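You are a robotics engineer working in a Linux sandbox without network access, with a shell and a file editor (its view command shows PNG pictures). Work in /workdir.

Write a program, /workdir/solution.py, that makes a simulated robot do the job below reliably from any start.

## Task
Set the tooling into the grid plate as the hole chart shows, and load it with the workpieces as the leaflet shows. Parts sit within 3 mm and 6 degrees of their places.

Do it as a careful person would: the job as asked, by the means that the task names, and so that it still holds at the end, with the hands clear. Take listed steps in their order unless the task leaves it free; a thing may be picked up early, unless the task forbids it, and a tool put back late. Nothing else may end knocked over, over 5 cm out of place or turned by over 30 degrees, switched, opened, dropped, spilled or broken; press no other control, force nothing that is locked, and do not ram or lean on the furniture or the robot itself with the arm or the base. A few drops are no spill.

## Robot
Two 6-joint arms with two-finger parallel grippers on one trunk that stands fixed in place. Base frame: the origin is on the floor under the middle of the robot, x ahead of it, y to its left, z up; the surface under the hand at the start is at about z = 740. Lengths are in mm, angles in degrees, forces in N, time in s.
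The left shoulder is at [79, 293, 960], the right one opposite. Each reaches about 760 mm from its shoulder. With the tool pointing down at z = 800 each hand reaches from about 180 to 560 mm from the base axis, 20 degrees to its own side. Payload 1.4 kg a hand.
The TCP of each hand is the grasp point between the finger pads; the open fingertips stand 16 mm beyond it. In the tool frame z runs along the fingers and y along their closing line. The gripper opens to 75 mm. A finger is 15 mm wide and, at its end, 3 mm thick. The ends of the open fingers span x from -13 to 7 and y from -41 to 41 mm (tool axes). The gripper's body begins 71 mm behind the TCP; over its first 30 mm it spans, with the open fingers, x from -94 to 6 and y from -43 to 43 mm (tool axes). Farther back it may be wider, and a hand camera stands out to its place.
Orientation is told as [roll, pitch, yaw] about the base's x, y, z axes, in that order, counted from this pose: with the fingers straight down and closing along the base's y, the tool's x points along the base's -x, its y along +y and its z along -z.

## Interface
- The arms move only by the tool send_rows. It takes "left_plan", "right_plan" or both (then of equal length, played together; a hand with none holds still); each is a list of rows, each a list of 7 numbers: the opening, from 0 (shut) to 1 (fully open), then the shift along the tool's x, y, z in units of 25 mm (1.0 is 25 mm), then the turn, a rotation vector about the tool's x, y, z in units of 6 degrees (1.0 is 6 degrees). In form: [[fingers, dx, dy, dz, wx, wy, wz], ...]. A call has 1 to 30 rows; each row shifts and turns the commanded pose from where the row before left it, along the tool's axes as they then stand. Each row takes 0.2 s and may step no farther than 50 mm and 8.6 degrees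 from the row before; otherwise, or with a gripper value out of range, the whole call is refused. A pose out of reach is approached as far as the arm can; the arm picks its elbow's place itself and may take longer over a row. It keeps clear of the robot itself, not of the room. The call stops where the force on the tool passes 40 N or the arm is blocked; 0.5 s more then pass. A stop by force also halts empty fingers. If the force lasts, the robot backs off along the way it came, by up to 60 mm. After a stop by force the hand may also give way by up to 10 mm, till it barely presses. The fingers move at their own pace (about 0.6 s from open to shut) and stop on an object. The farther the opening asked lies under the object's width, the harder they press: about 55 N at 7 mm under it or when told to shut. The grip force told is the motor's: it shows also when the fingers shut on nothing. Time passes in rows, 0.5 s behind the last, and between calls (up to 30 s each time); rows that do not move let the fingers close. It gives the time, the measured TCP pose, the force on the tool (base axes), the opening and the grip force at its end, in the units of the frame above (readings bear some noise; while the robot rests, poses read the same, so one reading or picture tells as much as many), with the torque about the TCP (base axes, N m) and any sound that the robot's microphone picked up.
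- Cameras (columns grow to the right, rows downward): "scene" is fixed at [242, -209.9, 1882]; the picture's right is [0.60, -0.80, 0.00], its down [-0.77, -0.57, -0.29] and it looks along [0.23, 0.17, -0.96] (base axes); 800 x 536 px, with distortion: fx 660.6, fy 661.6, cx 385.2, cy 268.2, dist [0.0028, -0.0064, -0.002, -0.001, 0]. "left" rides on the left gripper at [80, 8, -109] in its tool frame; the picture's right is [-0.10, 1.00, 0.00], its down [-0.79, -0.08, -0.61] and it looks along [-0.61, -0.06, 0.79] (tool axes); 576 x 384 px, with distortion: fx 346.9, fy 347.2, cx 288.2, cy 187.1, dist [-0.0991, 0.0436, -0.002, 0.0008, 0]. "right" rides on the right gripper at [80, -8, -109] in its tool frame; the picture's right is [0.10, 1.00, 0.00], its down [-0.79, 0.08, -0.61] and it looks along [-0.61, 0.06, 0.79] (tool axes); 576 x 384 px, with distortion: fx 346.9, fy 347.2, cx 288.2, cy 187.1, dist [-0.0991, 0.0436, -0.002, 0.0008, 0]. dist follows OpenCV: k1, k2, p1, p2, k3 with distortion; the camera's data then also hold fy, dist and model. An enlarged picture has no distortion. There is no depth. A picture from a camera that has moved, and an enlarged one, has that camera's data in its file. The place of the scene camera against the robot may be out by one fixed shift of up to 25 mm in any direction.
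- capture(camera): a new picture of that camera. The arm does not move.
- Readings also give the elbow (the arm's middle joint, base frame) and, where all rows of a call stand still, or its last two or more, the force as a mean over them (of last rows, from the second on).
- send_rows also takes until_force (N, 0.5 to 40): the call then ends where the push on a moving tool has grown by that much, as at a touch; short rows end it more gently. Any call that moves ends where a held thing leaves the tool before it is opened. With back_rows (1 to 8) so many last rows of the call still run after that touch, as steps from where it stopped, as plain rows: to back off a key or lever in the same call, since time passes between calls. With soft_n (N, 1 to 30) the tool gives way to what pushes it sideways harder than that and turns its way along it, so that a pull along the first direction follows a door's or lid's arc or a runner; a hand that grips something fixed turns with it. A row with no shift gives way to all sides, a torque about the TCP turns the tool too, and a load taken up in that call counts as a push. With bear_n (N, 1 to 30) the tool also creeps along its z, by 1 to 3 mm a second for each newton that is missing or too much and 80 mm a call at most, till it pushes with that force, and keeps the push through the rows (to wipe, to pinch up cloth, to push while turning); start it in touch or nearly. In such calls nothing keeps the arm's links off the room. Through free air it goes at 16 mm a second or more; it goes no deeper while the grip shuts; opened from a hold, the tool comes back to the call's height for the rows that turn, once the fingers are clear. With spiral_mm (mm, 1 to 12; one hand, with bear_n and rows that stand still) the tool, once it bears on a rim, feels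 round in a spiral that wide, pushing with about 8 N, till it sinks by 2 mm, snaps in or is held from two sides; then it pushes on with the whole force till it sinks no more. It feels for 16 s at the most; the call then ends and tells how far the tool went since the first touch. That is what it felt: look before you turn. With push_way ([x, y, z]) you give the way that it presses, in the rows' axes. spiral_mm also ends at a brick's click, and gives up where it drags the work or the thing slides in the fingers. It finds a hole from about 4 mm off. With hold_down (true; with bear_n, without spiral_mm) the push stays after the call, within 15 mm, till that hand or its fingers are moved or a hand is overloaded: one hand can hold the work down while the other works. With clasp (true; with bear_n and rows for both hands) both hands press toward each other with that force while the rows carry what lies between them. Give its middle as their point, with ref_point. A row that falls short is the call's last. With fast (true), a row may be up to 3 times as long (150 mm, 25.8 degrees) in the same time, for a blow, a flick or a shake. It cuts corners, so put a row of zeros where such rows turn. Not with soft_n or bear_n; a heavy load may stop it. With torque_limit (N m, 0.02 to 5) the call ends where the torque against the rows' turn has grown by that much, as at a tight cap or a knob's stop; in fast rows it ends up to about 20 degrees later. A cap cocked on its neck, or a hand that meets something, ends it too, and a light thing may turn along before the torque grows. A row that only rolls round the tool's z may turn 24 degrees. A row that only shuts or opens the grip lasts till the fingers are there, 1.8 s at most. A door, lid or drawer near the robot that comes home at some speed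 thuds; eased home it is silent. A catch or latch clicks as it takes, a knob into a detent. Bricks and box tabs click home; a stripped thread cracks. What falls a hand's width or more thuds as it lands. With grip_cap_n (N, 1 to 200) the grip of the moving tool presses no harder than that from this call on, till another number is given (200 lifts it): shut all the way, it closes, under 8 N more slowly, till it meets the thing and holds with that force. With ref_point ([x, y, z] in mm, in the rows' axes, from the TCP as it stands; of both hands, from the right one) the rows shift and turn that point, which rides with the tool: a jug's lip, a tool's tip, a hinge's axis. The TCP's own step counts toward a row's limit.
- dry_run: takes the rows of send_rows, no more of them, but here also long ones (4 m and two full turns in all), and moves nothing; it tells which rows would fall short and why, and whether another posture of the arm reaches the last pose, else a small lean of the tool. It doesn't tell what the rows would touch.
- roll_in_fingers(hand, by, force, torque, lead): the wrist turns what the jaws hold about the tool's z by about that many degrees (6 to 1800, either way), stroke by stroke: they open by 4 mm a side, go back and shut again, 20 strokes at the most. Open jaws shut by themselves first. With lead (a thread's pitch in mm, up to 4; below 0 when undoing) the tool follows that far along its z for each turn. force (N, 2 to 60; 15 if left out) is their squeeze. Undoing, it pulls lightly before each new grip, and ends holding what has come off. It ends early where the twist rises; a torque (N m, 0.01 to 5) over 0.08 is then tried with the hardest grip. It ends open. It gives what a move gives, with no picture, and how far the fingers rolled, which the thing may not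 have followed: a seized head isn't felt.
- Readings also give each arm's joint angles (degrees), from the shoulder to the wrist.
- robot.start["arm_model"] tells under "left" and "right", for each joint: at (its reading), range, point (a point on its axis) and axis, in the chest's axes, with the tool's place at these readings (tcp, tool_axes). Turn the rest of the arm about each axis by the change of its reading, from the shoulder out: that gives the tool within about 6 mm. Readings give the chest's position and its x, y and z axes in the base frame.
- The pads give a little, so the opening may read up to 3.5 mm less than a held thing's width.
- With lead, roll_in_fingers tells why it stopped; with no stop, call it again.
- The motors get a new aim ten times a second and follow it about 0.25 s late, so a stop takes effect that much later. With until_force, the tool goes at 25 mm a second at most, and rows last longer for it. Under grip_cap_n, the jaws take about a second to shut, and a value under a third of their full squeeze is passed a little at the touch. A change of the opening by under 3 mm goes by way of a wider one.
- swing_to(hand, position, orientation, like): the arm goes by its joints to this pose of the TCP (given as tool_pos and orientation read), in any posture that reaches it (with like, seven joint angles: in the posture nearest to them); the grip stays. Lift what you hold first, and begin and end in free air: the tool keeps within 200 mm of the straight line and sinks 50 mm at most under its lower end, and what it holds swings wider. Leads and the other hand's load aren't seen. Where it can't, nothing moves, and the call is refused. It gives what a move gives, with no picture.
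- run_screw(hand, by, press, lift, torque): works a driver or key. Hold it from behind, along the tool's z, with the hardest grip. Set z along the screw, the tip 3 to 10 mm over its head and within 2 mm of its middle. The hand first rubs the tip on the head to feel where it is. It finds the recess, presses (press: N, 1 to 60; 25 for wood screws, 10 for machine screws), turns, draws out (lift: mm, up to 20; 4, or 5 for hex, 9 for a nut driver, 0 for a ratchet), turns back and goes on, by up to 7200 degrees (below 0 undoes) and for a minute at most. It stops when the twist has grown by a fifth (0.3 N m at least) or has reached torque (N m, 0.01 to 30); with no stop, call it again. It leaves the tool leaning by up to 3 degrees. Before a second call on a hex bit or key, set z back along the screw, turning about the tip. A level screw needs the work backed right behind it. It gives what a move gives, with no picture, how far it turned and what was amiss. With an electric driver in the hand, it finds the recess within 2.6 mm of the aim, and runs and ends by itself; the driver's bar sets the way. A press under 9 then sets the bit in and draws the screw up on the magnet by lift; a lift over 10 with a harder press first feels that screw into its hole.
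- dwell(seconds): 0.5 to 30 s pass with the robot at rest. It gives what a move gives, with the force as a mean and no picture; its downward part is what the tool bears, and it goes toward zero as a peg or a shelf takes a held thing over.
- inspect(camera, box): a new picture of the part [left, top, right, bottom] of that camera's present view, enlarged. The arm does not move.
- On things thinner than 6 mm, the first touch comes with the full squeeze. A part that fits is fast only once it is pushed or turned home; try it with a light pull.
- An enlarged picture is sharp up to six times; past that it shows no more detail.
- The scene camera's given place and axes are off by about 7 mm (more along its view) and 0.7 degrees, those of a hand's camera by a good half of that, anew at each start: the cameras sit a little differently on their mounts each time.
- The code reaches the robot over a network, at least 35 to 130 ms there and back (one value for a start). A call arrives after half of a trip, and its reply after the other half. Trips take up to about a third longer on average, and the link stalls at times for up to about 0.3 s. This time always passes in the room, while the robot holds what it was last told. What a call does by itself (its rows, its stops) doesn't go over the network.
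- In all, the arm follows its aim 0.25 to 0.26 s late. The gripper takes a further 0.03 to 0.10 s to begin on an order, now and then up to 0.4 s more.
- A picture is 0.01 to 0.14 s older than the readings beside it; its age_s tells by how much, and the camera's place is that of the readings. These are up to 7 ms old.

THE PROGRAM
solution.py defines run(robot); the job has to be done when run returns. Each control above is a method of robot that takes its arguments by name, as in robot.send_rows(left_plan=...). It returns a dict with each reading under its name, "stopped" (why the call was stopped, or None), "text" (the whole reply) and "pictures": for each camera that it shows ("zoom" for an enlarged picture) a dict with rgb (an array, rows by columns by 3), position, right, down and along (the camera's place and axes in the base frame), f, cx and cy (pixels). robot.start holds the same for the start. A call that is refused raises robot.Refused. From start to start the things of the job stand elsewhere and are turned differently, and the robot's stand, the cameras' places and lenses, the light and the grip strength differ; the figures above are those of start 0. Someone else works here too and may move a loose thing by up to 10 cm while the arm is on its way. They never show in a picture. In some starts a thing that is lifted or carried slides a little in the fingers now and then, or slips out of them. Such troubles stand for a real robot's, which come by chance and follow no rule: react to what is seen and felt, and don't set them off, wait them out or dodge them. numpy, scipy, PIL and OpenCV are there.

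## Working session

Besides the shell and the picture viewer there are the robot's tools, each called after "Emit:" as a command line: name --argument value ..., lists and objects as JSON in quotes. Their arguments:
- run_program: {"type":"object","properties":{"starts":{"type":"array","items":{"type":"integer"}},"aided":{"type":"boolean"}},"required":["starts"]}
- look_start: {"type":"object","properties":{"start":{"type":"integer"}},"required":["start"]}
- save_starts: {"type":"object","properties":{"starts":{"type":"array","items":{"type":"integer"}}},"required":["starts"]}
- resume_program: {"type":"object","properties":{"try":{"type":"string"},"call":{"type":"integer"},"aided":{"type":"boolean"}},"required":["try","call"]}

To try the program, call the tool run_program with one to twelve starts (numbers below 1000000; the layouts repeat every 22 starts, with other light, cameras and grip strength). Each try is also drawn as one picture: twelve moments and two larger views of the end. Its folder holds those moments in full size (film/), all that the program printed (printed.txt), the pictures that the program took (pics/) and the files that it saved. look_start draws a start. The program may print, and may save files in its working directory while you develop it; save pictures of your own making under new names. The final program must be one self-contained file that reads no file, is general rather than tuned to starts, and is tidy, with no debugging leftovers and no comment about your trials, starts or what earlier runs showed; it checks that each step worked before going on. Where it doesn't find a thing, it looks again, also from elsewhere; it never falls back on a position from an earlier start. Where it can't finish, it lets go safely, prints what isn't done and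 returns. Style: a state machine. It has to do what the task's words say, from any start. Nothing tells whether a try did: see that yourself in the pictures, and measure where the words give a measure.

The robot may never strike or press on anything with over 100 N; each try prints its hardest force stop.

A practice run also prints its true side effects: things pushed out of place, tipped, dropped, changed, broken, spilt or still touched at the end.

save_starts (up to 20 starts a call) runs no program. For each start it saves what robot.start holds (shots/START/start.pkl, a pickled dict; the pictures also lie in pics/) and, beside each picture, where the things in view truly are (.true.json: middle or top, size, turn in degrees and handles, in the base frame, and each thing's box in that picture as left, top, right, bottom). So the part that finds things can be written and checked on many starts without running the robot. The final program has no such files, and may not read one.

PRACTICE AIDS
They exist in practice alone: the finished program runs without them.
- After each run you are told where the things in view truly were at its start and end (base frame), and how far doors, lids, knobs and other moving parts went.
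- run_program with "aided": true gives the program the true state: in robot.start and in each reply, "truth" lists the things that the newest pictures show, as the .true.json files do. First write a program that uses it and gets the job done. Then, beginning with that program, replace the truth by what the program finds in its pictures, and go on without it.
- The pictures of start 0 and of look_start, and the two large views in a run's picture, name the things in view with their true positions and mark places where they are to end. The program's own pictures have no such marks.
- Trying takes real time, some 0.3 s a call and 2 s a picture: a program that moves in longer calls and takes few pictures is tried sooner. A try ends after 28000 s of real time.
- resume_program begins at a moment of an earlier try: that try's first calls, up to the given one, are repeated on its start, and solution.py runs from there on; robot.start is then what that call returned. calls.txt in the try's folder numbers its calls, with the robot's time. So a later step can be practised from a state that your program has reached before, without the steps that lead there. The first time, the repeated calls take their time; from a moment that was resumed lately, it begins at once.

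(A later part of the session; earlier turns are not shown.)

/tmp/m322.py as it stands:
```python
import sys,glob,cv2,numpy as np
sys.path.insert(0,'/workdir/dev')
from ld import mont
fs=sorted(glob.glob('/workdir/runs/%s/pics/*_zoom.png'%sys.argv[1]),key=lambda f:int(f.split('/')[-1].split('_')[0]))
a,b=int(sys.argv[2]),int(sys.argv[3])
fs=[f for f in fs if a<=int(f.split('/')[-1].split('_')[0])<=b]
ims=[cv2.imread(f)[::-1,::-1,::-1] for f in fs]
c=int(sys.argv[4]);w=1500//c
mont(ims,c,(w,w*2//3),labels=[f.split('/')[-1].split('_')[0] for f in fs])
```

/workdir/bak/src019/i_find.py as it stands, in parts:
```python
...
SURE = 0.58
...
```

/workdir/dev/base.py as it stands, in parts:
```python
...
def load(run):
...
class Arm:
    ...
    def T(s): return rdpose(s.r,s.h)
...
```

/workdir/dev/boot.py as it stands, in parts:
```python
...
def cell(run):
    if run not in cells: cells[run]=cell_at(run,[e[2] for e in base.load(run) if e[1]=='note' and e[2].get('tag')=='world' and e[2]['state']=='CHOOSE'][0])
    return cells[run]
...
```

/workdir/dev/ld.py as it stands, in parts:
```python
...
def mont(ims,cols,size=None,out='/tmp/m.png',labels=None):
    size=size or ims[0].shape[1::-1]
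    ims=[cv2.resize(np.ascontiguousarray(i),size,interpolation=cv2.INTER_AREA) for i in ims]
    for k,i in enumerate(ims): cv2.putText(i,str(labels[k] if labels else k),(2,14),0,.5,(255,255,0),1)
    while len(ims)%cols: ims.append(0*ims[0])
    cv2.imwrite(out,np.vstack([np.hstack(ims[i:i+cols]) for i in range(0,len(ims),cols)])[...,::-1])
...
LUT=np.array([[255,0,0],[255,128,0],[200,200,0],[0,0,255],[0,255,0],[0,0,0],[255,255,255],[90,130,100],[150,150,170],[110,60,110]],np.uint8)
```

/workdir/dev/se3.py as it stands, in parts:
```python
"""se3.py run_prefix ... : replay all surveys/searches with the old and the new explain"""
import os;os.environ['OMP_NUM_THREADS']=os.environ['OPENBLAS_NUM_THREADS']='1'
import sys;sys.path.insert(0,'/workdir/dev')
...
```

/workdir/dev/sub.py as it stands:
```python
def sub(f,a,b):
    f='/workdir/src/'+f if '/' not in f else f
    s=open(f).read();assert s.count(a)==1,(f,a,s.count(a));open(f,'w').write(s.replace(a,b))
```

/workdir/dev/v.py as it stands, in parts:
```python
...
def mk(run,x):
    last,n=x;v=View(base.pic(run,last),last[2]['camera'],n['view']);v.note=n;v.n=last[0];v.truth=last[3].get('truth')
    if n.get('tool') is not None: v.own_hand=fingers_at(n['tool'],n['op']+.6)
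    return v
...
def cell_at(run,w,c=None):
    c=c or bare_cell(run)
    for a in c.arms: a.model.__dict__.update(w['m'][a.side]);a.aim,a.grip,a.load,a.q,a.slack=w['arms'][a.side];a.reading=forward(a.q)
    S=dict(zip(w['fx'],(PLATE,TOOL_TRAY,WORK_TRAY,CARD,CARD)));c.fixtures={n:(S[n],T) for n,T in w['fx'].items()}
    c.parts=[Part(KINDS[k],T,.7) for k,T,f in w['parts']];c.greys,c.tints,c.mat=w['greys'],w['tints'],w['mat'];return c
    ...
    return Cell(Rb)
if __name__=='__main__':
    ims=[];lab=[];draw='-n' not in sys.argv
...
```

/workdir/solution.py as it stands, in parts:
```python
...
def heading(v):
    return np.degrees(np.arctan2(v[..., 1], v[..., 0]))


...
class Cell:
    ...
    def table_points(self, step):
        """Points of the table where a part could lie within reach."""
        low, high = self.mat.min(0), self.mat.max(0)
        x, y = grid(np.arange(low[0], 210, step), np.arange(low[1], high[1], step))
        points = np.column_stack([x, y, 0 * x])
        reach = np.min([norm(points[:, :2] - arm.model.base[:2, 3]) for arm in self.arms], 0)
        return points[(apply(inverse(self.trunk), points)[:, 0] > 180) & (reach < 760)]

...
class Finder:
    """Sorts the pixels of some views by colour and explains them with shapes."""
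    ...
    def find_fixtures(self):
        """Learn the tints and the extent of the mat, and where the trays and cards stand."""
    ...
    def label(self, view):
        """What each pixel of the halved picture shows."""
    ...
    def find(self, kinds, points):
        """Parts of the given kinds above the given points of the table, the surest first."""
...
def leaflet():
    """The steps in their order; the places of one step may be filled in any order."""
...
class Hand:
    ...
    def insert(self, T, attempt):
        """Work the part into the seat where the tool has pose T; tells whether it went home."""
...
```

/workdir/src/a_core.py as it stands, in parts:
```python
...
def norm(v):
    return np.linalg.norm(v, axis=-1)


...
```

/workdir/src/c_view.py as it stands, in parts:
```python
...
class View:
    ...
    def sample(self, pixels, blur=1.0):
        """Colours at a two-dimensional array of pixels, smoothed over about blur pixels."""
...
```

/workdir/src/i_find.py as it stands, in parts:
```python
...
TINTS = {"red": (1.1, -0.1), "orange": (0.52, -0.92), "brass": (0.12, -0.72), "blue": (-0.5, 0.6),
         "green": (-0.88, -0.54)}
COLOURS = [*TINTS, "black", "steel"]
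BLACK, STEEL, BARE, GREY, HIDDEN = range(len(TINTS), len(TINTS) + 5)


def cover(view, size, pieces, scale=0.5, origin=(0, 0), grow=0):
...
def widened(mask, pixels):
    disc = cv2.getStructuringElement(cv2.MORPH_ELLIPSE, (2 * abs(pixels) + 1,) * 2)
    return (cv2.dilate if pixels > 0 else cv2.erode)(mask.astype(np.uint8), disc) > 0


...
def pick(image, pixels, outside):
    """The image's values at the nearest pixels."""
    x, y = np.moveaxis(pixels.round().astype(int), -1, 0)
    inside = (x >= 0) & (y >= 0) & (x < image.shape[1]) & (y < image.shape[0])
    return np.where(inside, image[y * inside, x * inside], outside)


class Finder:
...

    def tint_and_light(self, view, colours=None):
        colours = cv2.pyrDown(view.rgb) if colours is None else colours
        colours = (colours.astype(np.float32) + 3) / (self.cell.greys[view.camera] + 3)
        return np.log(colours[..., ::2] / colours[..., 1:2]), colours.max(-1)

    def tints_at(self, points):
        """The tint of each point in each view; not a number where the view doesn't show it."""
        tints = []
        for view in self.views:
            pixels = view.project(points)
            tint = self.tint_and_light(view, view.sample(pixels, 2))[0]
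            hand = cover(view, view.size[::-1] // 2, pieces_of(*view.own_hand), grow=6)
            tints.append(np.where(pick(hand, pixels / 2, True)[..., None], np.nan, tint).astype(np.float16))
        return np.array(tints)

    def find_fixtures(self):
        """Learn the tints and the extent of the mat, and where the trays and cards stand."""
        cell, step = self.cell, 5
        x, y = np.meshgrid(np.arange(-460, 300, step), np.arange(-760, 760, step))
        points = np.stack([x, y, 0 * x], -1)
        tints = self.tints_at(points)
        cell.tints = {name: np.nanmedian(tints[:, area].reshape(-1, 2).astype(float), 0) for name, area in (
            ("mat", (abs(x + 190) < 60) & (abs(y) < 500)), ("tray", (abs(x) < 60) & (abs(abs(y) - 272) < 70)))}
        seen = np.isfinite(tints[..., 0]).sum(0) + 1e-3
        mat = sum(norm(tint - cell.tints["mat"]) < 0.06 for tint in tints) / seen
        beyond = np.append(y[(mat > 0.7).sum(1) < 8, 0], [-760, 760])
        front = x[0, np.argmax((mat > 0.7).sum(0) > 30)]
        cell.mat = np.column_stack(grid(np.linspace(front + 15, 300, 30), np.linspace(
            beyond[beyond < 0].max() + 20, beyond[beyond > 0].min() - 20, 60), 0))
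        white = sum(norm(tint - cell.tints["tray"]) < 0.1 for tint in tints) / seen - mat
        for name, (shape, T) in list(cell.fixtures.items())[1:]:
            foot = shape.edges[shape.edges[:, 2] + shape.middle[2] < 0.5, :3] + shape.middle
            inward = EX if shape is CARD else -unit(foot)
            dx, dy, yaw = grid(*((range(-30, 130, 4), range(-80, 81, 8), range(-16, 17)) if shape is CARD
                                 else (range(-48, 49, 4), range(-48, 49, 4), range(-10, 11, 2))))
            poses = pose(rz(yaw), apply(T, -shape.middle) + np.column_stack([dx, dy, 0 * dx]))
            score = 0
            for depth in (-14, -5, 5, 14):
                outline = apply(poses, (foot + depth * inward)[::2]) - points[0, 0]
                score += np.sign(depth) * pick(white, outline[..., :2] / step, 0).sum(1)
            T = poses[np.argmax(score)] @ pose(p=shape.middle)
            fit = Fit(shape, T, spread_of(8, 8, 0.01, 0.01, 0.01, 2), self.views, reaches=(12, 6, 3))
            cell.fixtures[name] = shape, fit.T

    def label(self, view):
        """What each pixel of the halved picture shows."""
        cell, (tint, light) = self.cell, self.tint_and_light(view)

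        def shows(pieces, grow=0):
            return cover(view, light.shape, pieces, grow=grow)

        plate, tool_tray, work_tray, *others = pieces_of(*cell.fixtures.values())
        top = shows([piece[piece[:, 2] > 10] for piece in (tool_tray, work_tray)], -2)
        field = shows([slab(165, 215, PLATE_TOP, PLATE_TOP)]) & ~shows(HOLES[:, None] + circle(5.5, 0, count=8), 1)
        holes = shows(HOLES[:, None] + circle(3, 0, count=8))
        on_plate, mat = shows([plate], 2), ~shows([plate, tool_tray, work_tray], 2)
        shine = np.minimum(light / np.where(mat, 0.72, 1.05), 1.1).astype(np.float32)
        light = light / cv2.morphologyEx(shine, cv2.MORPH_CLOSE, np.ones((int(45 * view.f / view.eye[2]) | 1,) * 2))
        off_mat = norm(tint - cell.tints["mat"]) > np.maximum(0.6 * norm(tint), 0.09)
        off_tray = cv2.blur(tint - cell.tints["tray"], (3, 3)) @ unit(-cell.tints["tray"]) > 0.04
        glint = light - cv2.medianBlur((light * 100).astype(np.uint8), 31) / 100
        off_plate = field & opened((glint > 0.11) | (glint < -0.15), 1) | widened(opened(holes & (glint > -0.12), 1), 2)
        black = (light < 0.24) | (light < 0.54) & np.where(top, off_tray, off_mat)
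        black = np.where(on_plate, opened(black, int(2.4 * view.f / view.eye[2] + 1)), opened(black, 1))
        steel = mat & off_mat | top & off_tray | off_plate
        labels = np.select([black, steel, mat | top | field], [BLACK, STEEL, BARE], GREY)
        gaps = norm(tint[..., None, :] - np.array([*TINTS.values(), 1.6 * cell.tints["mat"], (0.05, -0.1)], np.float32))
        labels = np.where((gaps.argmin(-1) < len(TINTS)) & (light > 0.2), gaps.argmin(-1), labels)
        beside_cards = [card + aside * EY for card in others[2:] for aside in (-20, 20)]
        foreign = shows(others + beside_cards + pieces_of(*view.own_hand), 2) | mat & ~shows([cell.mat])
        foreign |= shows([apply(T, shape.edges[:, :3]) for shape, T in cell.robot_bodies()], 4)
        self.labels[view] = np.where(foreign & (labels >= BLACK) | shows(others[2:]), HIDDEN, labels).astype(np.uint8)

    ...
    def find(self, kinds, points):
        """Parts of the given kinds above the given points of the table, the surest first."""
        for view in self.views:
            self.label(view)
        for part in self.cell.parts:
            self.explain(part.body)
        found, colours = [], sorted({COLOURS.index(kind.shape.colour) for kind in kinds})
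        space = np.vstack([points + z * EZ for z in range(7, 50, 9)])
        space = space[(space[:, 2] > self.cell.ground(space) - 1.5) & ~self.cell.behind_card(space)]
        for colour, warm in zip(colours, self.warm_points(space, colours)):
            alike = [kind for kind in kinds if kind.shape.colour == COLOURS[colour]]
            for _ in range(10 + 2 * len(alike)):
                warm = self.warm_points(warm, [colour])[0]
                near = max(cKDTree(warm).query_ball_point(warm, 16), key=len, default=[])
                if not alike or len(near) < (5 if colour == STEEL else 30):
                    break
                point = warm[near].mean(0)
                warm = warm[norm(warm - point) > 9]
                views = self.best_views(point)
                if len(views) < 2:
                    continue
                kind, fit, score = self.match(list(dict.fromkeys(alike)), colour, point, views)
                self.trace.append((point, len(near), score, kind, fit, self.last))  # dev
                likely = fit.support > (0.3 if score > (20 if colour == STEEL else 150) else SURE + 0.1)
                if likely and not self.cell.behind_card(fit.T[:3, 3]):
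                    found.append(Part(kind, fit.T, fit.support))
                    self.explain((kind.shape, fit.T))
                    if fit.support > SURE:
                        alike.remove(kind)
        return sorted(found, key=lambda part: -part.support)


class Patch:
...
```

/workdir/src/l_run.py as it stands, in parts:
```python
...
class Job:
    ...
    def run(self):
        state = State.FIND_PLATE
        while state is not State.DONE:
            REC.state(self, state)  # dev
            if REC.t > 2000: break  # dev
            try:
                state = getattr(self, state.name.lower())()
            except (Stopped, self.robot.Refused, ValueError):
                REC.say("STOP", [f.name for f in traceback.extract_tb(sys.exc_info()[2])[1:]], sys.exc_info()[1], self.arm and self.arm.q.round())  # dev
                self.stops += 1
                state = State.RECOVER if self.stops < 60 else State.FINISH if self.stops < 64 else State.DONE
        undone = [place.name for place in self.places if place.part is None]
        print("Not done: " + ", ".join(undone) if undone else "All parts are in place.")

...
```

View /workdir/runs/040_start323/film.png

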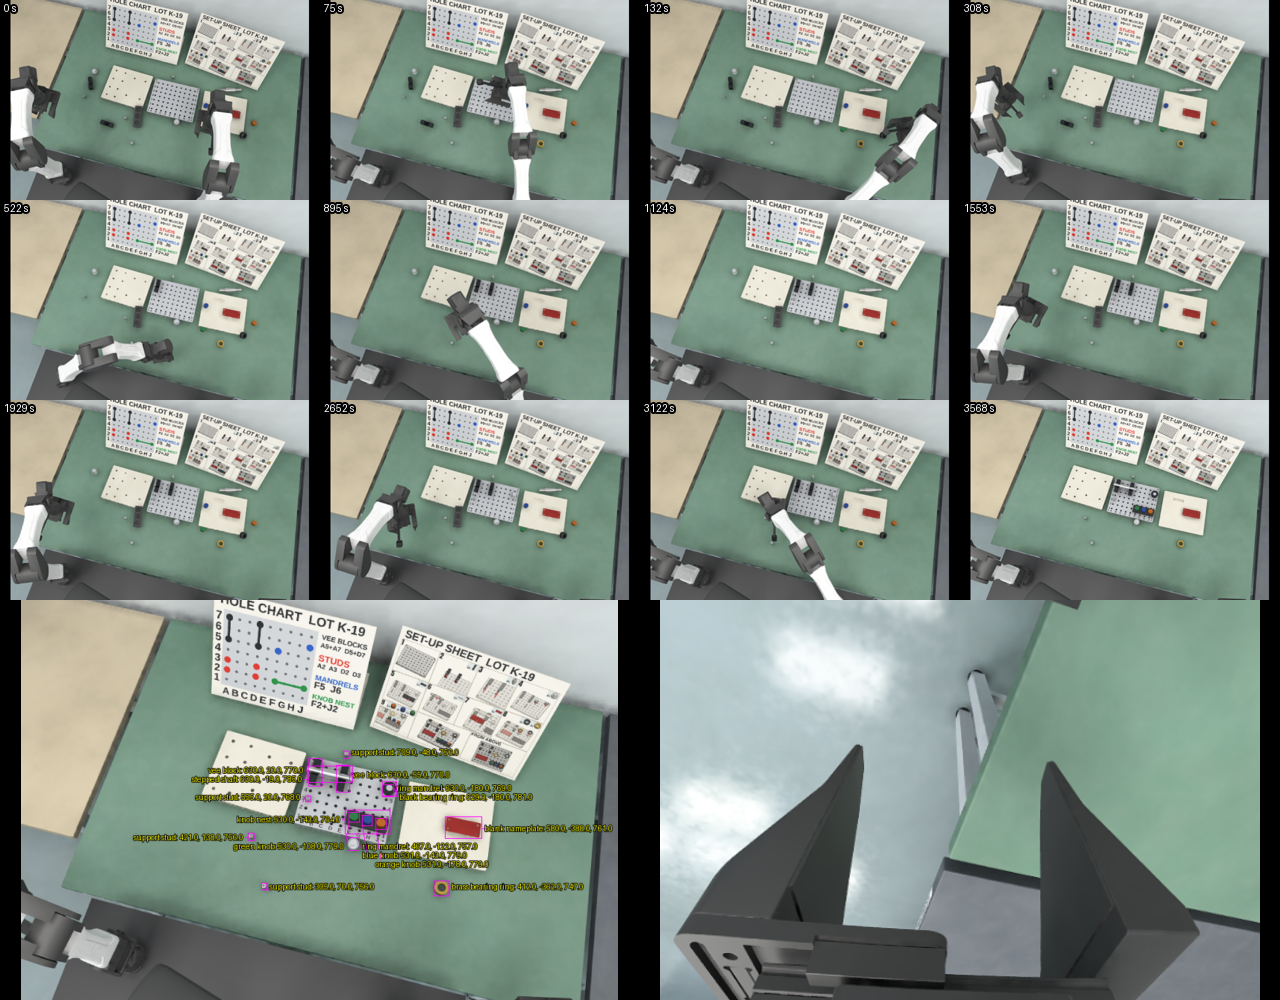

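```bash
cd /workdir; python /tmp/m322.py 040_start323 60 190 10; cat dev/replay.py | head -50
```

```text
"""replay.py : a robot that answers from a log"""
import sys;sys.path.insert(0,'/workdir/dev')
from v import *
np.set_printoptions(precision=1,suppress=True,linewidth=200)
class Replay:
    Refused=KeyError
    def __init__(s,run):
        s.run=run;s.L=[e for e in base.load(run) if e[1]!='note'];s.i=1;s.start=dict(s.L[0][3])
        for c,p in s.start['pictures'].items(): p['rgb']=cv2.imread(f'{run}/pics/000_{c}.png')[...,::-1]
    def __getattr__(s,name):
        def f(**kw):
            e=s.L[s.i];s.i+=1;assert e[1]==name,(e[1],name)
            r=dict(e[3])
            if name=='inspect': r['pictures']={'zoom':base.pic(s.run,e)}
            return r
        return f
```

View /tmp/m.png

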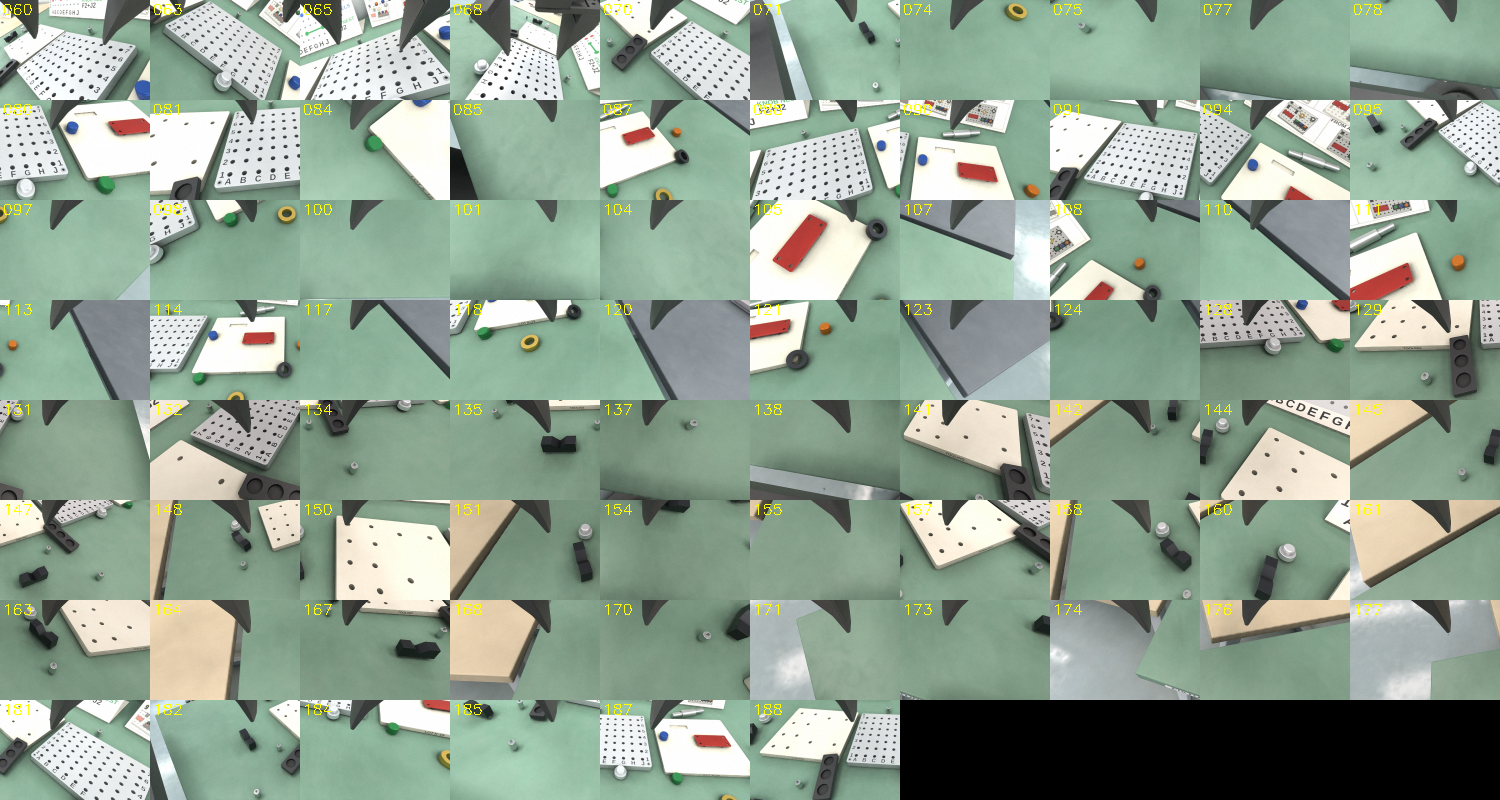

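```bash
cd /workdir && cat dev/build.sh && dev/build.sh src/*.py dev/rec.py && sed -i 's/if REC.t > 2000: break/if self.surveys: break/' solution.py && grep -n "if self.surveys: break" solution.py; cat > /tmp/br.py <<'E'
import sys,glob,cv2,numpy as np,json
res=[]
for r in sorted(glob.glob('/workdir/runs/0[2-4]*')):
    d={'l':[],'r':[]}
    for f in sorted(glob.glob(r+'/pics/0[0-6]?_zoom.json'))[1:24:2]:
        j=json.load(open(f));
        if j['position'][2]>1500: continue
        im=cv2.imread(f[:-4]+'png')
        if im is None: continue
        d['l' if int(f.split('/')[-1][:3])<34 else 'r'].append((im.max(2)>=252).mean())
    if d['l'] and d['r']: res.append((max(np.mean(d['l']),np.mean(d['r'])),r[-12:],np.mean(d['l']),np.mean(d['r'])))
res.sort(reverse=True);print(len(res))
for x in res[:14]: print(x[1],'%.3f %.3f'%x[2:])
E
python /tmp/br.py; ls shots | wc -l; df -h /workdir | tail -1
```

```text
#!/bin/bash
# usage: [FINAL=1] build.sh file...   (concatenate; '# dev' imports always dropped, other '# dev' lines only if FINAL)
cd /workdir; pat='^from .*  # dev$'; [ -n "$FINAL" ] && pat='  # dev$'
for f in "$@"; do grep -v "$pat" $f; echo; echo; done | head -n -2 > solution.py; python -m py_compile solution.py
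2153:            if self.surveys: break  # dev
152
040_start323 0.085 0.253
027_start153 0.218 0.037
039_start318 0.168 0.033
037_start298 0.001 0.147
030_start252 0.004 0.147
040_start325 0.127 0.002
037_start300 0.007 0.127
033_start279 0.000 0.091
033_start272 0.073 0.088
039_start319 0.000 0.088
031_start268 0.088 0.000
034_start287 0.087 0.020
/021_start90 0.012 0.085
026_start145 0.077 0.083
40
/dev/vda        252G   19G   63G  23% /
```

Emit:
run_program --starts '[323]' --aided true

```text
start 323: the program ran to its end; ended at 190 s after 149 calls; force stops 0; side effects: none; picture: runs/041_start323/film.png
truly, at the start (base frame, mm): vee block middle [368.0, 220.0, 758.0], turned -4.0 degrees; vee block middle [561.0, 374.0, 758.0], turned -68.0 degrees; stepped shaft middle [713.0, -363.0, 752.0], turned -74.0 degrees; support stud middle [709.0, -48.0, 756.0], turned -49.0 degrees; support stud middle [482.0, 383.0, 756.0], turned -60.0 degrees; support stud middle [305.0, 70.0, 756.0], turned -35.0 degrees; support stud middle [421.0, 138.0, 756.0], turned -80.0 degrees; blank nameplate middle [580.0, -388.0, 761.0], turned -89.0 degrees; ring mandrel middle [467.0, -122.0, 757.0], turned -38.0 degrees; brass bearing ring middle [412.0, -362.0, 747.0], turned -116.0 degrees; ring mandrel middle [636.0, 378.0, 757.0], turned 106.0 degrees; black bearing ring middle [482.0, -466.0, 755.0], turned -59.0 degrees; knob nest middle [445.0, 78.0, 755.0], turned -171.0 degrees; green knob middle [463.0, -261.0, 750.0], turned 75.0 degrees; blue knob middle [589.0, -252.0, 762.0], turned -143.0 degrees; orange knob middle [561.0, -512.0, 750.0], turned 59.0 degrees
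truly, at the end (base frame, mm): vee block middle [368.0, 220.0, 758.0], turned -4.0 degrees; vee block middle [561.0, 374.0, 758.0], turned -68.0 degrees; stepped shaft middle [713.0, -363.0, 752.0], turned -74.0 degrees; support stud middle [709.0, -48.0, 756.0], turned -49.0 degrees; support stud middle [482.0, 383.0, 756.0], turned -60.0 degrees; support stud middle [305.0, 70.0, 756.0], turned -35.0 degrees; support stud middle [421.0, 138.0, 756.0], turned -80.0 degrees; blank nameplate middle [580.0, -388.0, 761.0], turned -89.0 degrees; ring mandrel middle [467.0, -122.0, 757.0], turned -38.0 degrees; brass bearing ring middle [412.0, -362.0, 747.0], turned -116.0 degrees; ring mandrel middle [636.0, 378.0, 757.0], turned 106.0 degrees; black bearing ring middle [482.0, -466.0, 755.0], turned -59.0 degrees; knob nest middle [445.0, 78.0, 755.0], turned -171.0 degrees; green knob middle [463.0, -261.0, 750.0], turned 75.0 degrees; blue knob middle [589.0, -252.0, 762.0], turned -143.0 degrees; orange knob middle [561.0, -512.0, 750.0], turned 59.0 degrees
Not done: vee block at A5-A7, vee block at D5-D7, stud at A3, stud at D3, stud at A2, stud at D2, mandrel at J6, mandrel at F5, knob nest at F2-J2, shaft at A6-D6, nameplate at A2-D3, black ring at J6, brass ring at F5, green knob at F2-J2, blue knob at F2-J2, orange knob at F2-J2
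```

```bash
cd /workdir && cp bak/final040.py solution.py; cat runs/041_start323/log.txt; cat > dev/se4.py <<'E'
"""se4.py run_start [step]: first survey's labels and trace"""
import os;os.environ['OMP_NUM_THREADS']=os.environ['OPENBLAS_NUM_THREADS']='1'
import sys;sys.path.insert(0,'/workdir/dev')
from v import *
np.set_printoptions(precision=2,suppress=True,linewidth=200)
def first(run,gain={}):
    L=base.load(run);i=[k for k,e in enumerate(L) if e[1]=='note' and e[2].get('state')=='SURVEY'][0];w=L[i][2];c=cell_at(run,w);V=[]
    for e in L[i+1:]:
        if e[1]=='inspect':
            last=e
            if e[2]['box'][1]!=0 or e[2]['box'][3]!=200: break
        if e[1]=='note' and 'view' in e[2]: V.append(mk(run,(last,e[2])))
    return c,V
if __name__=='__main__':
    c,V=first('runs/'+sys.argv[1].replace('_','_start'))
    F=Finder(c,V);F.find_fixtures();print(c.greys,c.tints,{n:T[:2,3].round().tolist()+[round(heading(T[:3,0]),1)] for n,(s,T) in c.fixtures.items()})
    R=F.find([p.kind for s in leaflet() for p in s],c.table_points(4))
    for pt,k,s,kind,fit,res in F.trace: print('   ',pt.round(),k,'%.0f'%s,kind.name,'%.2f'%fit.support)
    ims=[]
    for v in V[::int(sys.argv[2]) if sys.argv[2:] else 3]: F.label(v);ims+=[v.rgb[::-1,::-1],LUT[F.labels[v]][::-1,::-1]]
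    mont(ims,8,(186,124))
E
python dev/se4.py 041_323 3
```

```text
FIND_PLATE call 0 t=0 cpu=2 mem=101 
CALIBRATE call 3 t=6 cpu=2 mem=107 
calibrated 12 12
calibrated 12 12
SURVEY call 52 t=103 cpu=7 mem=118 
  found brass ring [-167. -284.    4.] 0.82
  found mandrel [ 56. 459.  17.] 0.82
  found black ring [ -97. -387.   11.] 0.80
  found vee block [-18. 455.  16.] 0.80
  found knob nest [-135.  159.   14.] 0.80
  found vee block [-211.  301.   17.] 0.79
  found orange knob [ -19. -434.    6.] 0.78
  found nameplate [  -2. -309.   21.] 0.78
  found green knob [-117. -182.    9.] 0.77
  found blue knob [   9. -173.   18.] 0.77
SURVEY call 149 t=189 cpu=69 mem=342 
{'left': array([212.25, 207.75, 207.25], dtype=float32), 'right': array([233.75, 237.75, 238.75], dtype=float32)} {'mat': array([-0.21, -0.14]), 'tray': array([ 0.02, -0.07])} {'plate': [0.0, 0.0, np.float64(0.0)], 'tool tray': [14.0, 258.0, np.float64(-3.2)], 'work tray': [-2.0, -269.0, np.float64(1.3)], 'chart': [292.0, 240.0, np.float64(-1.9)], 'leaflet': [272.0, -232.0, np.float64(-8.9)]}
    [  -5. -335.   25.] 123 2116 nameplate 0.78
    [ -25. -432.   16.] 90 459 orange knob 0.78
    [-177. -275.   16.] 108 760 brass ring 0.83
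    [   6. -173.   24.] 91 562 blue knob 0.77
    [-121. -182.   15.] 87 478 green knob 0.76
    [-173.  153.   16.] 123 2173 knob nest 0.81
    [-105. -383.   25.] 117 725 black ring 0.80
    [-208.  317.   16.] 114 1451 vee block 0.79
    [  7. 464.  16.] 107 1349 vee block 0.80
    [ -89. -267.   25.] 123 1633 shaft 0.14
    [ -89. -239.   25.] 123 1471 shaft 0.14
    [ -89. -211.   25.] 123 1489 shaft 0.13
    [ -81. -187.   25.] 123 1557 shaft 0.14
    [ -65. -231.   25.] 123 1645 shaft 0.15
    [ -61. -203.   25.] 123 1553 shaft 0.16
    [  47. -343.   25.] 123 1426 shaft 0.23
    [  47. -315.   25.] 123 905 shaft 0.19
    [  39. -295.   34.] 122 1325 shaft 0.26
    [ 59. 460.  16.] 118 844 mandrel 0.83
    [ -72. -255.   25.] 117 1611 shaft 0.15
    [ -41. -215.   25.] 117 1172 shaft 0.15
    [-105. -227.   34.] 117 1370 shaft 0.13
    [  63. -355.   25.] 116 1616 shaft 0.23
    [  55. -291.   24.] 115 1468 shaft 0.24
    [  63. -331.   25.] 115 1435 shaft 0.26
    [ -97. -287.   34.] 115 1129 shaft 0.29
    [ -76. -279.   25.] 113 1657 shaft 0.17
    [ -97. -195.   35.] 112 1360 shaft 0.13
    [  35. -331.   35.] 112 1187 shaft 0.26
    [ -61. -179.   24.] 111 1268 shaft 0.16
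    [-101. -255.   35.] 109 1405 shaft 0.17
    [ -77. -219.   35.] 109 1465 shaft 0.14
    [   7. -230.   34.] 107 1071 shaft 0.15
```

View /tmp/m.png

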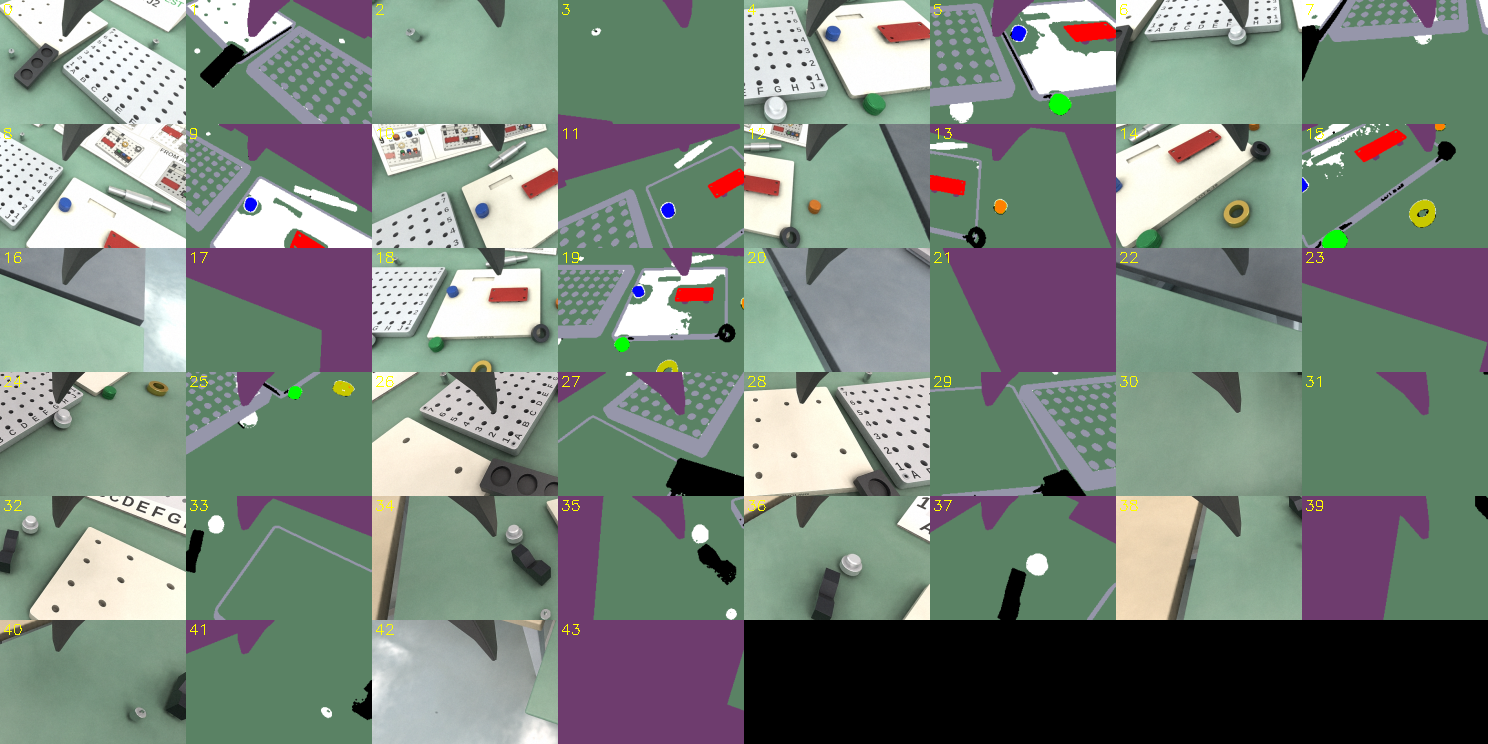

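```bash
cd /workdir && cat > /tmp/g.py <<'E'
import sys;sys.path.insert(0,'/workdir/dev')
import base,glob,numpy as np
G=[];T=[]
for r in sorted(glob.glob('runs/03[0-8]*'))+sorted(glob.glob('runs/02[5-9]*')):
    try: L=base.load(r)
    except Exception: continue
    w=[e[2] for e in L if e[1]=='note' and e[2].get('tag')=='world' and e[2]['tints']]
    if w: w=w[0];G+=[(g.max(),r[5:],c,g) for c,g in w['greys'].items()];T.append(np.r_[w['tints']['mat'],w['tints']['tray']])
G.sort(key=lambda x:x[0]);print(len(G))
for g in G[:5]+G[-7:]: print(g[1:])
print(np.percentile(T,[0,5,50,95,100],axis=0).round(3))
E
python /tmp/g.py; grep -n "def norm" -A4 src/a_core.py
```

```text
pics 272 269
216
('031_start264', 'left', array([126.75, 134.5 , 146.  ], dtype=float32))
('030_start254', 'right', array([143.25, 147.25, 148.25], dtype=float32))
('030_start254', 'left', array([151.5 , 149.75, 147.75], dtype=float32))
('025_start142', 'right', array([151.  , 153.75, 150.  ], dtype=float32))
('025_start142', 'left', array([154.25, 153.5 , 150.  ], dtype=float32))
('034_start287', 'left', array([182.25, 198.  , 217.5 ], dtype=float32))
('033_start272', 'left', array([218. , 204.5, 202.5], dtype=float32))
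('037_start300', 'right', array([187.75, 205.75, 220.  ], dtype=float32))
('028_start207', 'right', array([208.  , 216.25, 220.5 ], dtype=float32))
('033_start277', 'left', array([183.5, 203.5, 225.5], dtype=float32))
('030_start252', 'right', array([207.5 , 212.75, 226.75], dtype=float32))
('027_start153', 'left', array([212.  , 220.25, 233.  ], dtype=float32))
[[-0.23 -0.16  0.02 -0.1 ]
 [-0.23 -0.16  0.03 -0.1 ]
 [-0.22 -0.15  0.03 -0.09]
 [-0.21 -0.14  0.04 -0.08]
 [-0.2  -0.13  0.04 -0.07]]
35:def norm(v):
36-    return np.linalg.norm(v, axis=-1)
37-
38-
39-def axis_turn(axis, degrees):
```

```bash
cd /workdir/dev && python - <<'E'
from sub import sub
sub('i_find.py','''BLACK, STEEL, BARE, GREY, HIDDEN = range(len(TINTS), len(TINTS) + 5)
''','''BLACK, STEEL, BARE, GREY, HIDDEN = range(len(TINTS), len(TINTS) + 5)
OVEREXPOSED = 250
''')
sub('i_find.py','''    def tint_and_light(self, view, colours=None):
        colours = cv2.pyrDown(view.rgb) if colours is None else colours
        colours = (colours.astype(np.float32) + 3) / (self.cell.greys[view.camera] + 3)
        return np.log(colours[..., ::2] / colours[..., 1:2]), colours.max(-1)
''','''    def appearance(self, view, colours):
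        """Tint and lightness of colours against the plate's grey, and where glare spoils the tint."""
        relative = (colours.astype(np.float32) + 3) / (self.cell.greys[view.camera] + 3)
        return np.log(relative[..., ::2] / relative[..., 1:2]), relative.max(-1), colours.max(-1) > OVEREXPOSED
''')
sub('i_find.py','''            tint = self.tint_and_light(view, view.sample(pixels, 2))[0]
''','''            tint, _, glare = self.appearance(view, view.sample(pixels, 2))
''')
sub('i_find.py','''            tints.append(np.where(pick(hand, pixels / 2, True)[..., None], np.nan, tint).astype(np.float16))
''','''            tint[glare | pick(hand, pixels / 2, True)] = np.nan
            tints.append(tint.astype(np.float16))
''')
sub('i_find.py','''        cell, (tint, light) = self.cell, self.tint_and_light(view)
''','''        cell, (tint, light, glare) = self.cell, self.appearance(view, cv2.pyrDown(view.rgb))
''')
sub('i_find.py','''        steel = mat & off_mat | top & off_tray | off_plate
''','''        steel = mat & off_mat | top & off_tray & ~widened(glare, 2) | off_plate
''')
sub('i_find.py','''        """Parts of the given kinds above the given points of the table, the surest first."""
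''','''        """Parts of the given kinds above the given points of the table, the surest first.

        The largest patches of a colour are tried first, but those near a fruitless try have to wait.
        """
''')
sub('i_find.py','''            alike = [kind for kind in kinds if kind.shape.colour == COLOURS[colour]]
''','''            alike, fruitless = [kind for kind in kinds if kind.shape.colour == COLOURS[colour]], np.empty((0, 3))
''')
sub('i_find.py','''                near = max(cKDTree(warm).query_ball_point(warm, 16), key=len, default=[])
                if not alike or len(near) < (5 if colour == STEEL else 30):
                    break
                point = warm[near].mean(0)
''','''                sizes = np.array([len(near) for near in cKDTree(warm).query_ball_point(warm, 16)])
                sizes[sizes < (5 if colour == STEEL else 30)] = 0
                if not alike or not sizes.any():
                    break
                best = np.argmax(sizes * 0.5 ** (norm(warm[:, None] - fruitless) < 120).sum(1))
                point = warm[norm(warm - warm[best]) <= 16].mean(0)
''')
sub('i_find.py','''self.trace.append((point, len(near),''','''self.trace.append((point, sizes[best],''')
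sub('i_find.py','''                    if fit.support > SURE:
                        alike.remove(kind)
''','''                    if fit.support > SURE:
                        alike.remove(kind)
                        continue
                fruitless = np.vstack([fruitless, point])
''')
E
cd .. && cat > dev/se5.py <<'E'
"""se5.py run_start:grey_left:grey_right ... : first survey with the pictures' gain changed so that the plate has these greys (0: unchanged)"""
import sys;sys.path.insert(0,'/workdir/dev')
from se4 import *
cv2.setNumThreads(0)
def one(a):
    r,*gs=a.split(':');c,V=first('runs/'+r.replace('_','_start'));t=time.time();c.greys=dict(c.greys)
    for cam,g in zip(('left','right'),gs):
        if float(g):
            k=float(g)/c.greys[cam].max();c.greys[cam]=np.minimum(c.greys[cam]*k,255)
            for v in V:
                if v.camera==cam: v.rgb=np.clip(v.rgb*np.float32(k)+.5,0,255).astype(np.uint8);v.levels=[v.rgb]
    F=Finder(c,V);F.find_fixtures();want=[p.kind for s in leaflet() for p in s]
    R=F.find(want,c.table_points(4))
    miss=collections.Counter(want)-collections.Counter(p.kind for p in R if p.support>SURE)
    return '%s %d sure, miss %s weak %s, %d tested %.0fs | %s %s'%(a,sum(p.support>SURE for p in R),[k.name for k in miss.elements()],['%s %.2f %s'%(p.kind.name[:7],p.support,p.T[:2,3].round()) for p in R if p.support<=SURE],len(F.trace),time.time()-t,c.tints['tray'],' '.join('%.0f,%.0f,%.0f'%(*T[:2,3],heading(T[:3,0])) for s,T in list(c.fixtures.values())[1:]))
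if __name__=='__main__':
    import multiprocessing as mp
    with mp.Pool(2) as P:
        for o in P.imap(one,sys.argv[1:]): print(o.replace("'",""),flush=True)
E
time python dev/se5.py 041_323 041_323:245:0 $(for r in 038_304 038_305 038_306 038_307 038_308 038_309; do echo $r $r:248:248 $r:115:115; done)
```

```text
041_323 16 sure, miss [] weak [], 16 tested 16s | [ 0.03 -0.08] 14,258,-3 -2,-269,1 292,239,-2 272,-232,-9
041_323:245:0 16 sure, miss [] weak [stud 0.35 [  -7. -168.], stud 0.34 [ -29. -327.], stud 0.30 [ -27. -292.]], 19 tested 24s | [ 0.44 -0.09] 14,258,-3 -2,-269,1 292,239,-2 272,-232,-9
038_304 16 sure, miss [] weak [], 17 tested 16s | [ 0.03 -0.09] 1,272,-0 -3,-263,2 252,260,-7 253,-264,8
038_304:248:248 16 sure, miss [] weak [], 17 tested 14s | [ 0.03 -0.09] 1,272,-0 -3,-263,2 252,260,-7 252,-264,8
038_304:115:115 16 sure, miss [] weak [], 17 tested 17s | [ 0.03 -0.09] 1,272,-0 -3,-263,2 252,260,-7 253,-264,8
038_305 16 sure, miss [] weak [], 17 tested 16s | [ 0.04 -0.08] 1,273,-0 -0,-272,0 245,252,-6 260,-252,5
038_305:248:248 16 sure, miss [] weak [], 17 tested 18s | [ 0.05 -0.09] 1,273,-0 -1,-272,0 245,252,-6 260,-252,5
038_305:115:115 16 sure, miss [] weak [], 17 tested 17s | [ 0.04 -0.08] 1,273,-0 -0,-272,0 245,252,-6 260,-252,5
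038_306 16 sure, miss [] weak [], 16 tested 17s | [ 0.03 -0.09] 0,273,0 -23,-292,3 237,215,-1 234,-240,-0
038_306:248:248 16 sure, miss [] weak [], 16 tested 17s | [ 0.03 -0.09] -0,273,0 -23,-292,3 237,214,-1 234,-240,-0
038_306:115:115 16 sure, miss [] weak [], 16 tested 13s | [ 0.03 -0.09] 0,273,0 -23,-292,3 237,215,-1 234,-241,-0
038_307 15 sure, miss [stud] weak [stud 0.50 [-117.  206.]], 16 tested 16s | [ 0.03 -0.09] 31,261,7 -26,-269,0 270,256,1 241,-218,2
038_307:248:248 16 sure, miss [] weak [], 17 tested 16s | [ 0.41 -0.09] 31,261,7 -26,-269,0 270,256,1 241,-217,2
038_307:115:115 15 sure, miss [stud] weak [stud 0.43 [-117.  205.]], 16 tested 20s | [ 0.03 -0.09] 31,261,7 -25,-269,0 270,256,1 241,-218,2
038_308 16 sure, miss [] weak [], 16 tested 18s | [ 0.03 -0.09] 0,272,0 -7,-267,-0 244,273,4 248,-202,-5
038_308:248:248 16 sure, miss [] weak [], 16 tested 16s | [ 0.06 -0.1 ] 0,272,0 -8,-267,-0 243,274,4 248,-202,-5
038_308:115:115 16 sure, miss [] weak [], 16 tested 21s | [ 0.03 -0.09] 0,272,0 -7,-267,-0 244,273,4 248,-201,-5
038_309 16 sure, miss [] weak [], 16 tested 19s | [ 0.03 -0.09] 0,272,-0 0,-273,-0 240,245,0 274,-213,5
038_309:248:248 16 sure, miss [] weak [], 16 tested 20s | [ 0.04 -0.09] -0,272,-0 0,-273,-0 239,243,0 274,-213,5
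038_309:115:115 15 sure, miss [stud] weak [stud 0.56 [139. 279.]], 17 tested 24s | [ 0.03 -0.09] 0,272,-0 0,-273,-0 240,245,0 274,-213,5
real	3m12.090s
user	5m43.017s
sys	0m3.051s
```

```bash
cd /workdir/dev && python - <<'E'
from sub import sub
sub('i_find.py','''        cell.tints = {name: np.nanmedian(tints[:, area].reshape(-1, 2).astype(float), 0) for name, area in (
            ("mat", (abs(x + 190) < 60) & (abs(y) < 500)), ("tray", (abs(x) < 60) & (abs(abs(y) - 272) < 70)))}
''','''        pale = norm(tints) < 0.45
        cell.tints = {name: np.median(tints[pale & area].astype(float), 0) for name, area in (
            ("mat", (abs(x + 190) < 60) & (abs(y) < 500)), ("tray", (abs(x) < 60) & (abs(abs(y) - 272) < 70)))}
''')
E
cd .. && time python dev/se5.py 041_323 041_323:245:0 038_307:248:248 027_153 031_264 030_252 $(ls -d runs/037* runs/033* runs/038_start31* | sed 's/runs.//;s/start//')
```

```text
041_323 16 sure, miss [] weak [], 16 tested 15s | [ 0.03 -0.08] 14,258,-3 -2,-269,1 292,239,-2 272,-232,-9
041_323:245:0 16 sure, miss [] weak [], 16 tested 13s | [ 0.04 -0.09] 14,258,-3 -2,-269,1 292,240,-2 272,-232,-9
038_307:248:248 15 sure, miss [stud] weak [stud 0.48 [-117.  205.]], 16 tested 13s | [ 0.04 -0.09] 31,261,7 -26,-269,0 270,256,1 241,-215,2
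027_153 15 sure, miss [stud] weak [stud 0.45 [-120.  206.]], 16 tested 15s | [ 0.03 -0.09] 30,261,7 -25,-269,0 270,257,1 241,-215,2
031_264 15 sure, miss [stud] weak [stud 0.52 [-11. 416.]], 16 tested 25s | [ 0.03 -0.1 ] 1,272,-0 -7,-267,-0 243,270,4 249,-210,-6
030_252 16 sure, miss [] weak [], 16 tested 16s | [ 0.03 -0.09] 1,272,-0 1,-272,0 272,251,10 247,-202,-4
033_272 15 sure, miss [knob nest] weak [knob ne 0.39 [-25. 226.]], 16 tested 16s | [ 0.02 -0.09] 23,275,0 6,-264,1 258,261,-6 247,-249,-3
033_277 14 sure, miss [stud, stud] weak [stud 0.57 [116. 140.], stud 0.56 [139. 159.], stud 0.35 [176. -59.], stud 0.33 [201. -56.], stud 0.32 [217. -53.]], 31 tested 31s | [ 0.03 -0.09] 0,272,0 2,-285,-4 272,211,3 252,-269,12
033_278 16 sure, miss [] weak [], 16 tested 17s | [ 0.03 -0.09] 0,273,0 0,-272,0 250,268,3 291,-216,0
033_279 16 sure, miss [] weak [], 16 tested 13s | [ 0.04 -0.09] 14,259,-3 -1,-269,1 291,241,-2 273,-232,-9
033_280 15 sure, miss [stud] weak [stud 0.53 [180. 299.]], 16 tested 16s | [ 0.03 -0.09] 0,273,0 27,-257,5 278,252,-1 289,-199,-5
033_281 16 sure, miss [] weak [], 16 tested 15s | [ 0.03 -0.09] 1,273,-0 14,-280,7 279,263,-9 260,-217,4
033_282 16 sure, miss [] weak [shaft 0.31 [256. -55.]], 17 tested 15s | [ 0.03 -0.09] 1,272,-0 -2,-263,2 252,260,-7 256,-274,8
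033_283 16 sure, miss [] weak [], 16 tested 15s | [ 0.03 -0.09] 1,272,-0 0,-272,-0 244,248,-6 263,-251,5
033_284 16 sure, miss [] weak [], 16 tested 16s | [ 0.03 -0.08] -0,272,0 -22,-292,3 237,214,-1 236,-243,-0
037_295 16 sure, miss [] weak [], 16 tested 18s | [ 0.03 -0.09] -1,274,-0 -10,-304,5 279,211,-2 266,-267,1
037_296 16 sure, miss [] weak [], 16 tested 16s | [ 0.03 -0.09] 0,272,0 1,-272,0 272,252,10 247,-200,-4
037_297 16 sure, miss [] weak [], 16 tested 15s | [ 0.03 -0.1 ] 0,273,-0 1,-272,-0 249,248,2 257,-212,3
037_298 16 sure, miss [] weak [], 16 tested 14s | [ 0.04 -0.08] 1,272,0 21,-253,7 254,254,-3 260,-229,-2
037_299 15 sure, miss [stud] weak [stud 0.48 [116. 140.], stud 0.33 [182. -32.]], 20 tested 21s | [ 0.03 -0.09] 1,272,0 2,-285,-4 272,208,3 250,-258,12
037_300 16 sure, miss [] weak [], 16 tested 18s | [ 0.03 -0.09] 1,272,0 0,-272,0 249,267,3 291,-217,0
037_301 16 sure, miss [] weak [], 16 tested 15s | [ 0.03 -0.09] 14,259,-3 -1,-269,1 290,240,-2 274,-228,-9
037_302 16 sure, miss [] weak [], 16 tested 18s | [ 0.03 -0.09] -0,272,0 27,-257,5 277,249,-1 290,-195,-5
037_303 16 sure, miss [] weak [], 16 tested 13s | [ 0.04 -0.09] 0,273,-0 15,-280,7 276,262,-9 262,-218,4
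038_310 16 sure, miss [] weak [], 16 tested 16s | [ 0.04 -0.09] 7,258,-2 21,-272,7 234,270,-1 229,-304,-2
038_311 16 sure, miss [] weak [], 16 tested 12s | [ 0.03 -0.09] 1,272,0 1,-273,-0 232,216,9 243,-281,-9
038_312 16 sure, miss [] weak [], 16 tested 12s | [ 0.03 -0.09] 0,272,-0 1,-273,-0 299,213,1 271,-235,3
real	3m52.293s
user	7m4.391s
sys	0m3.257s
```

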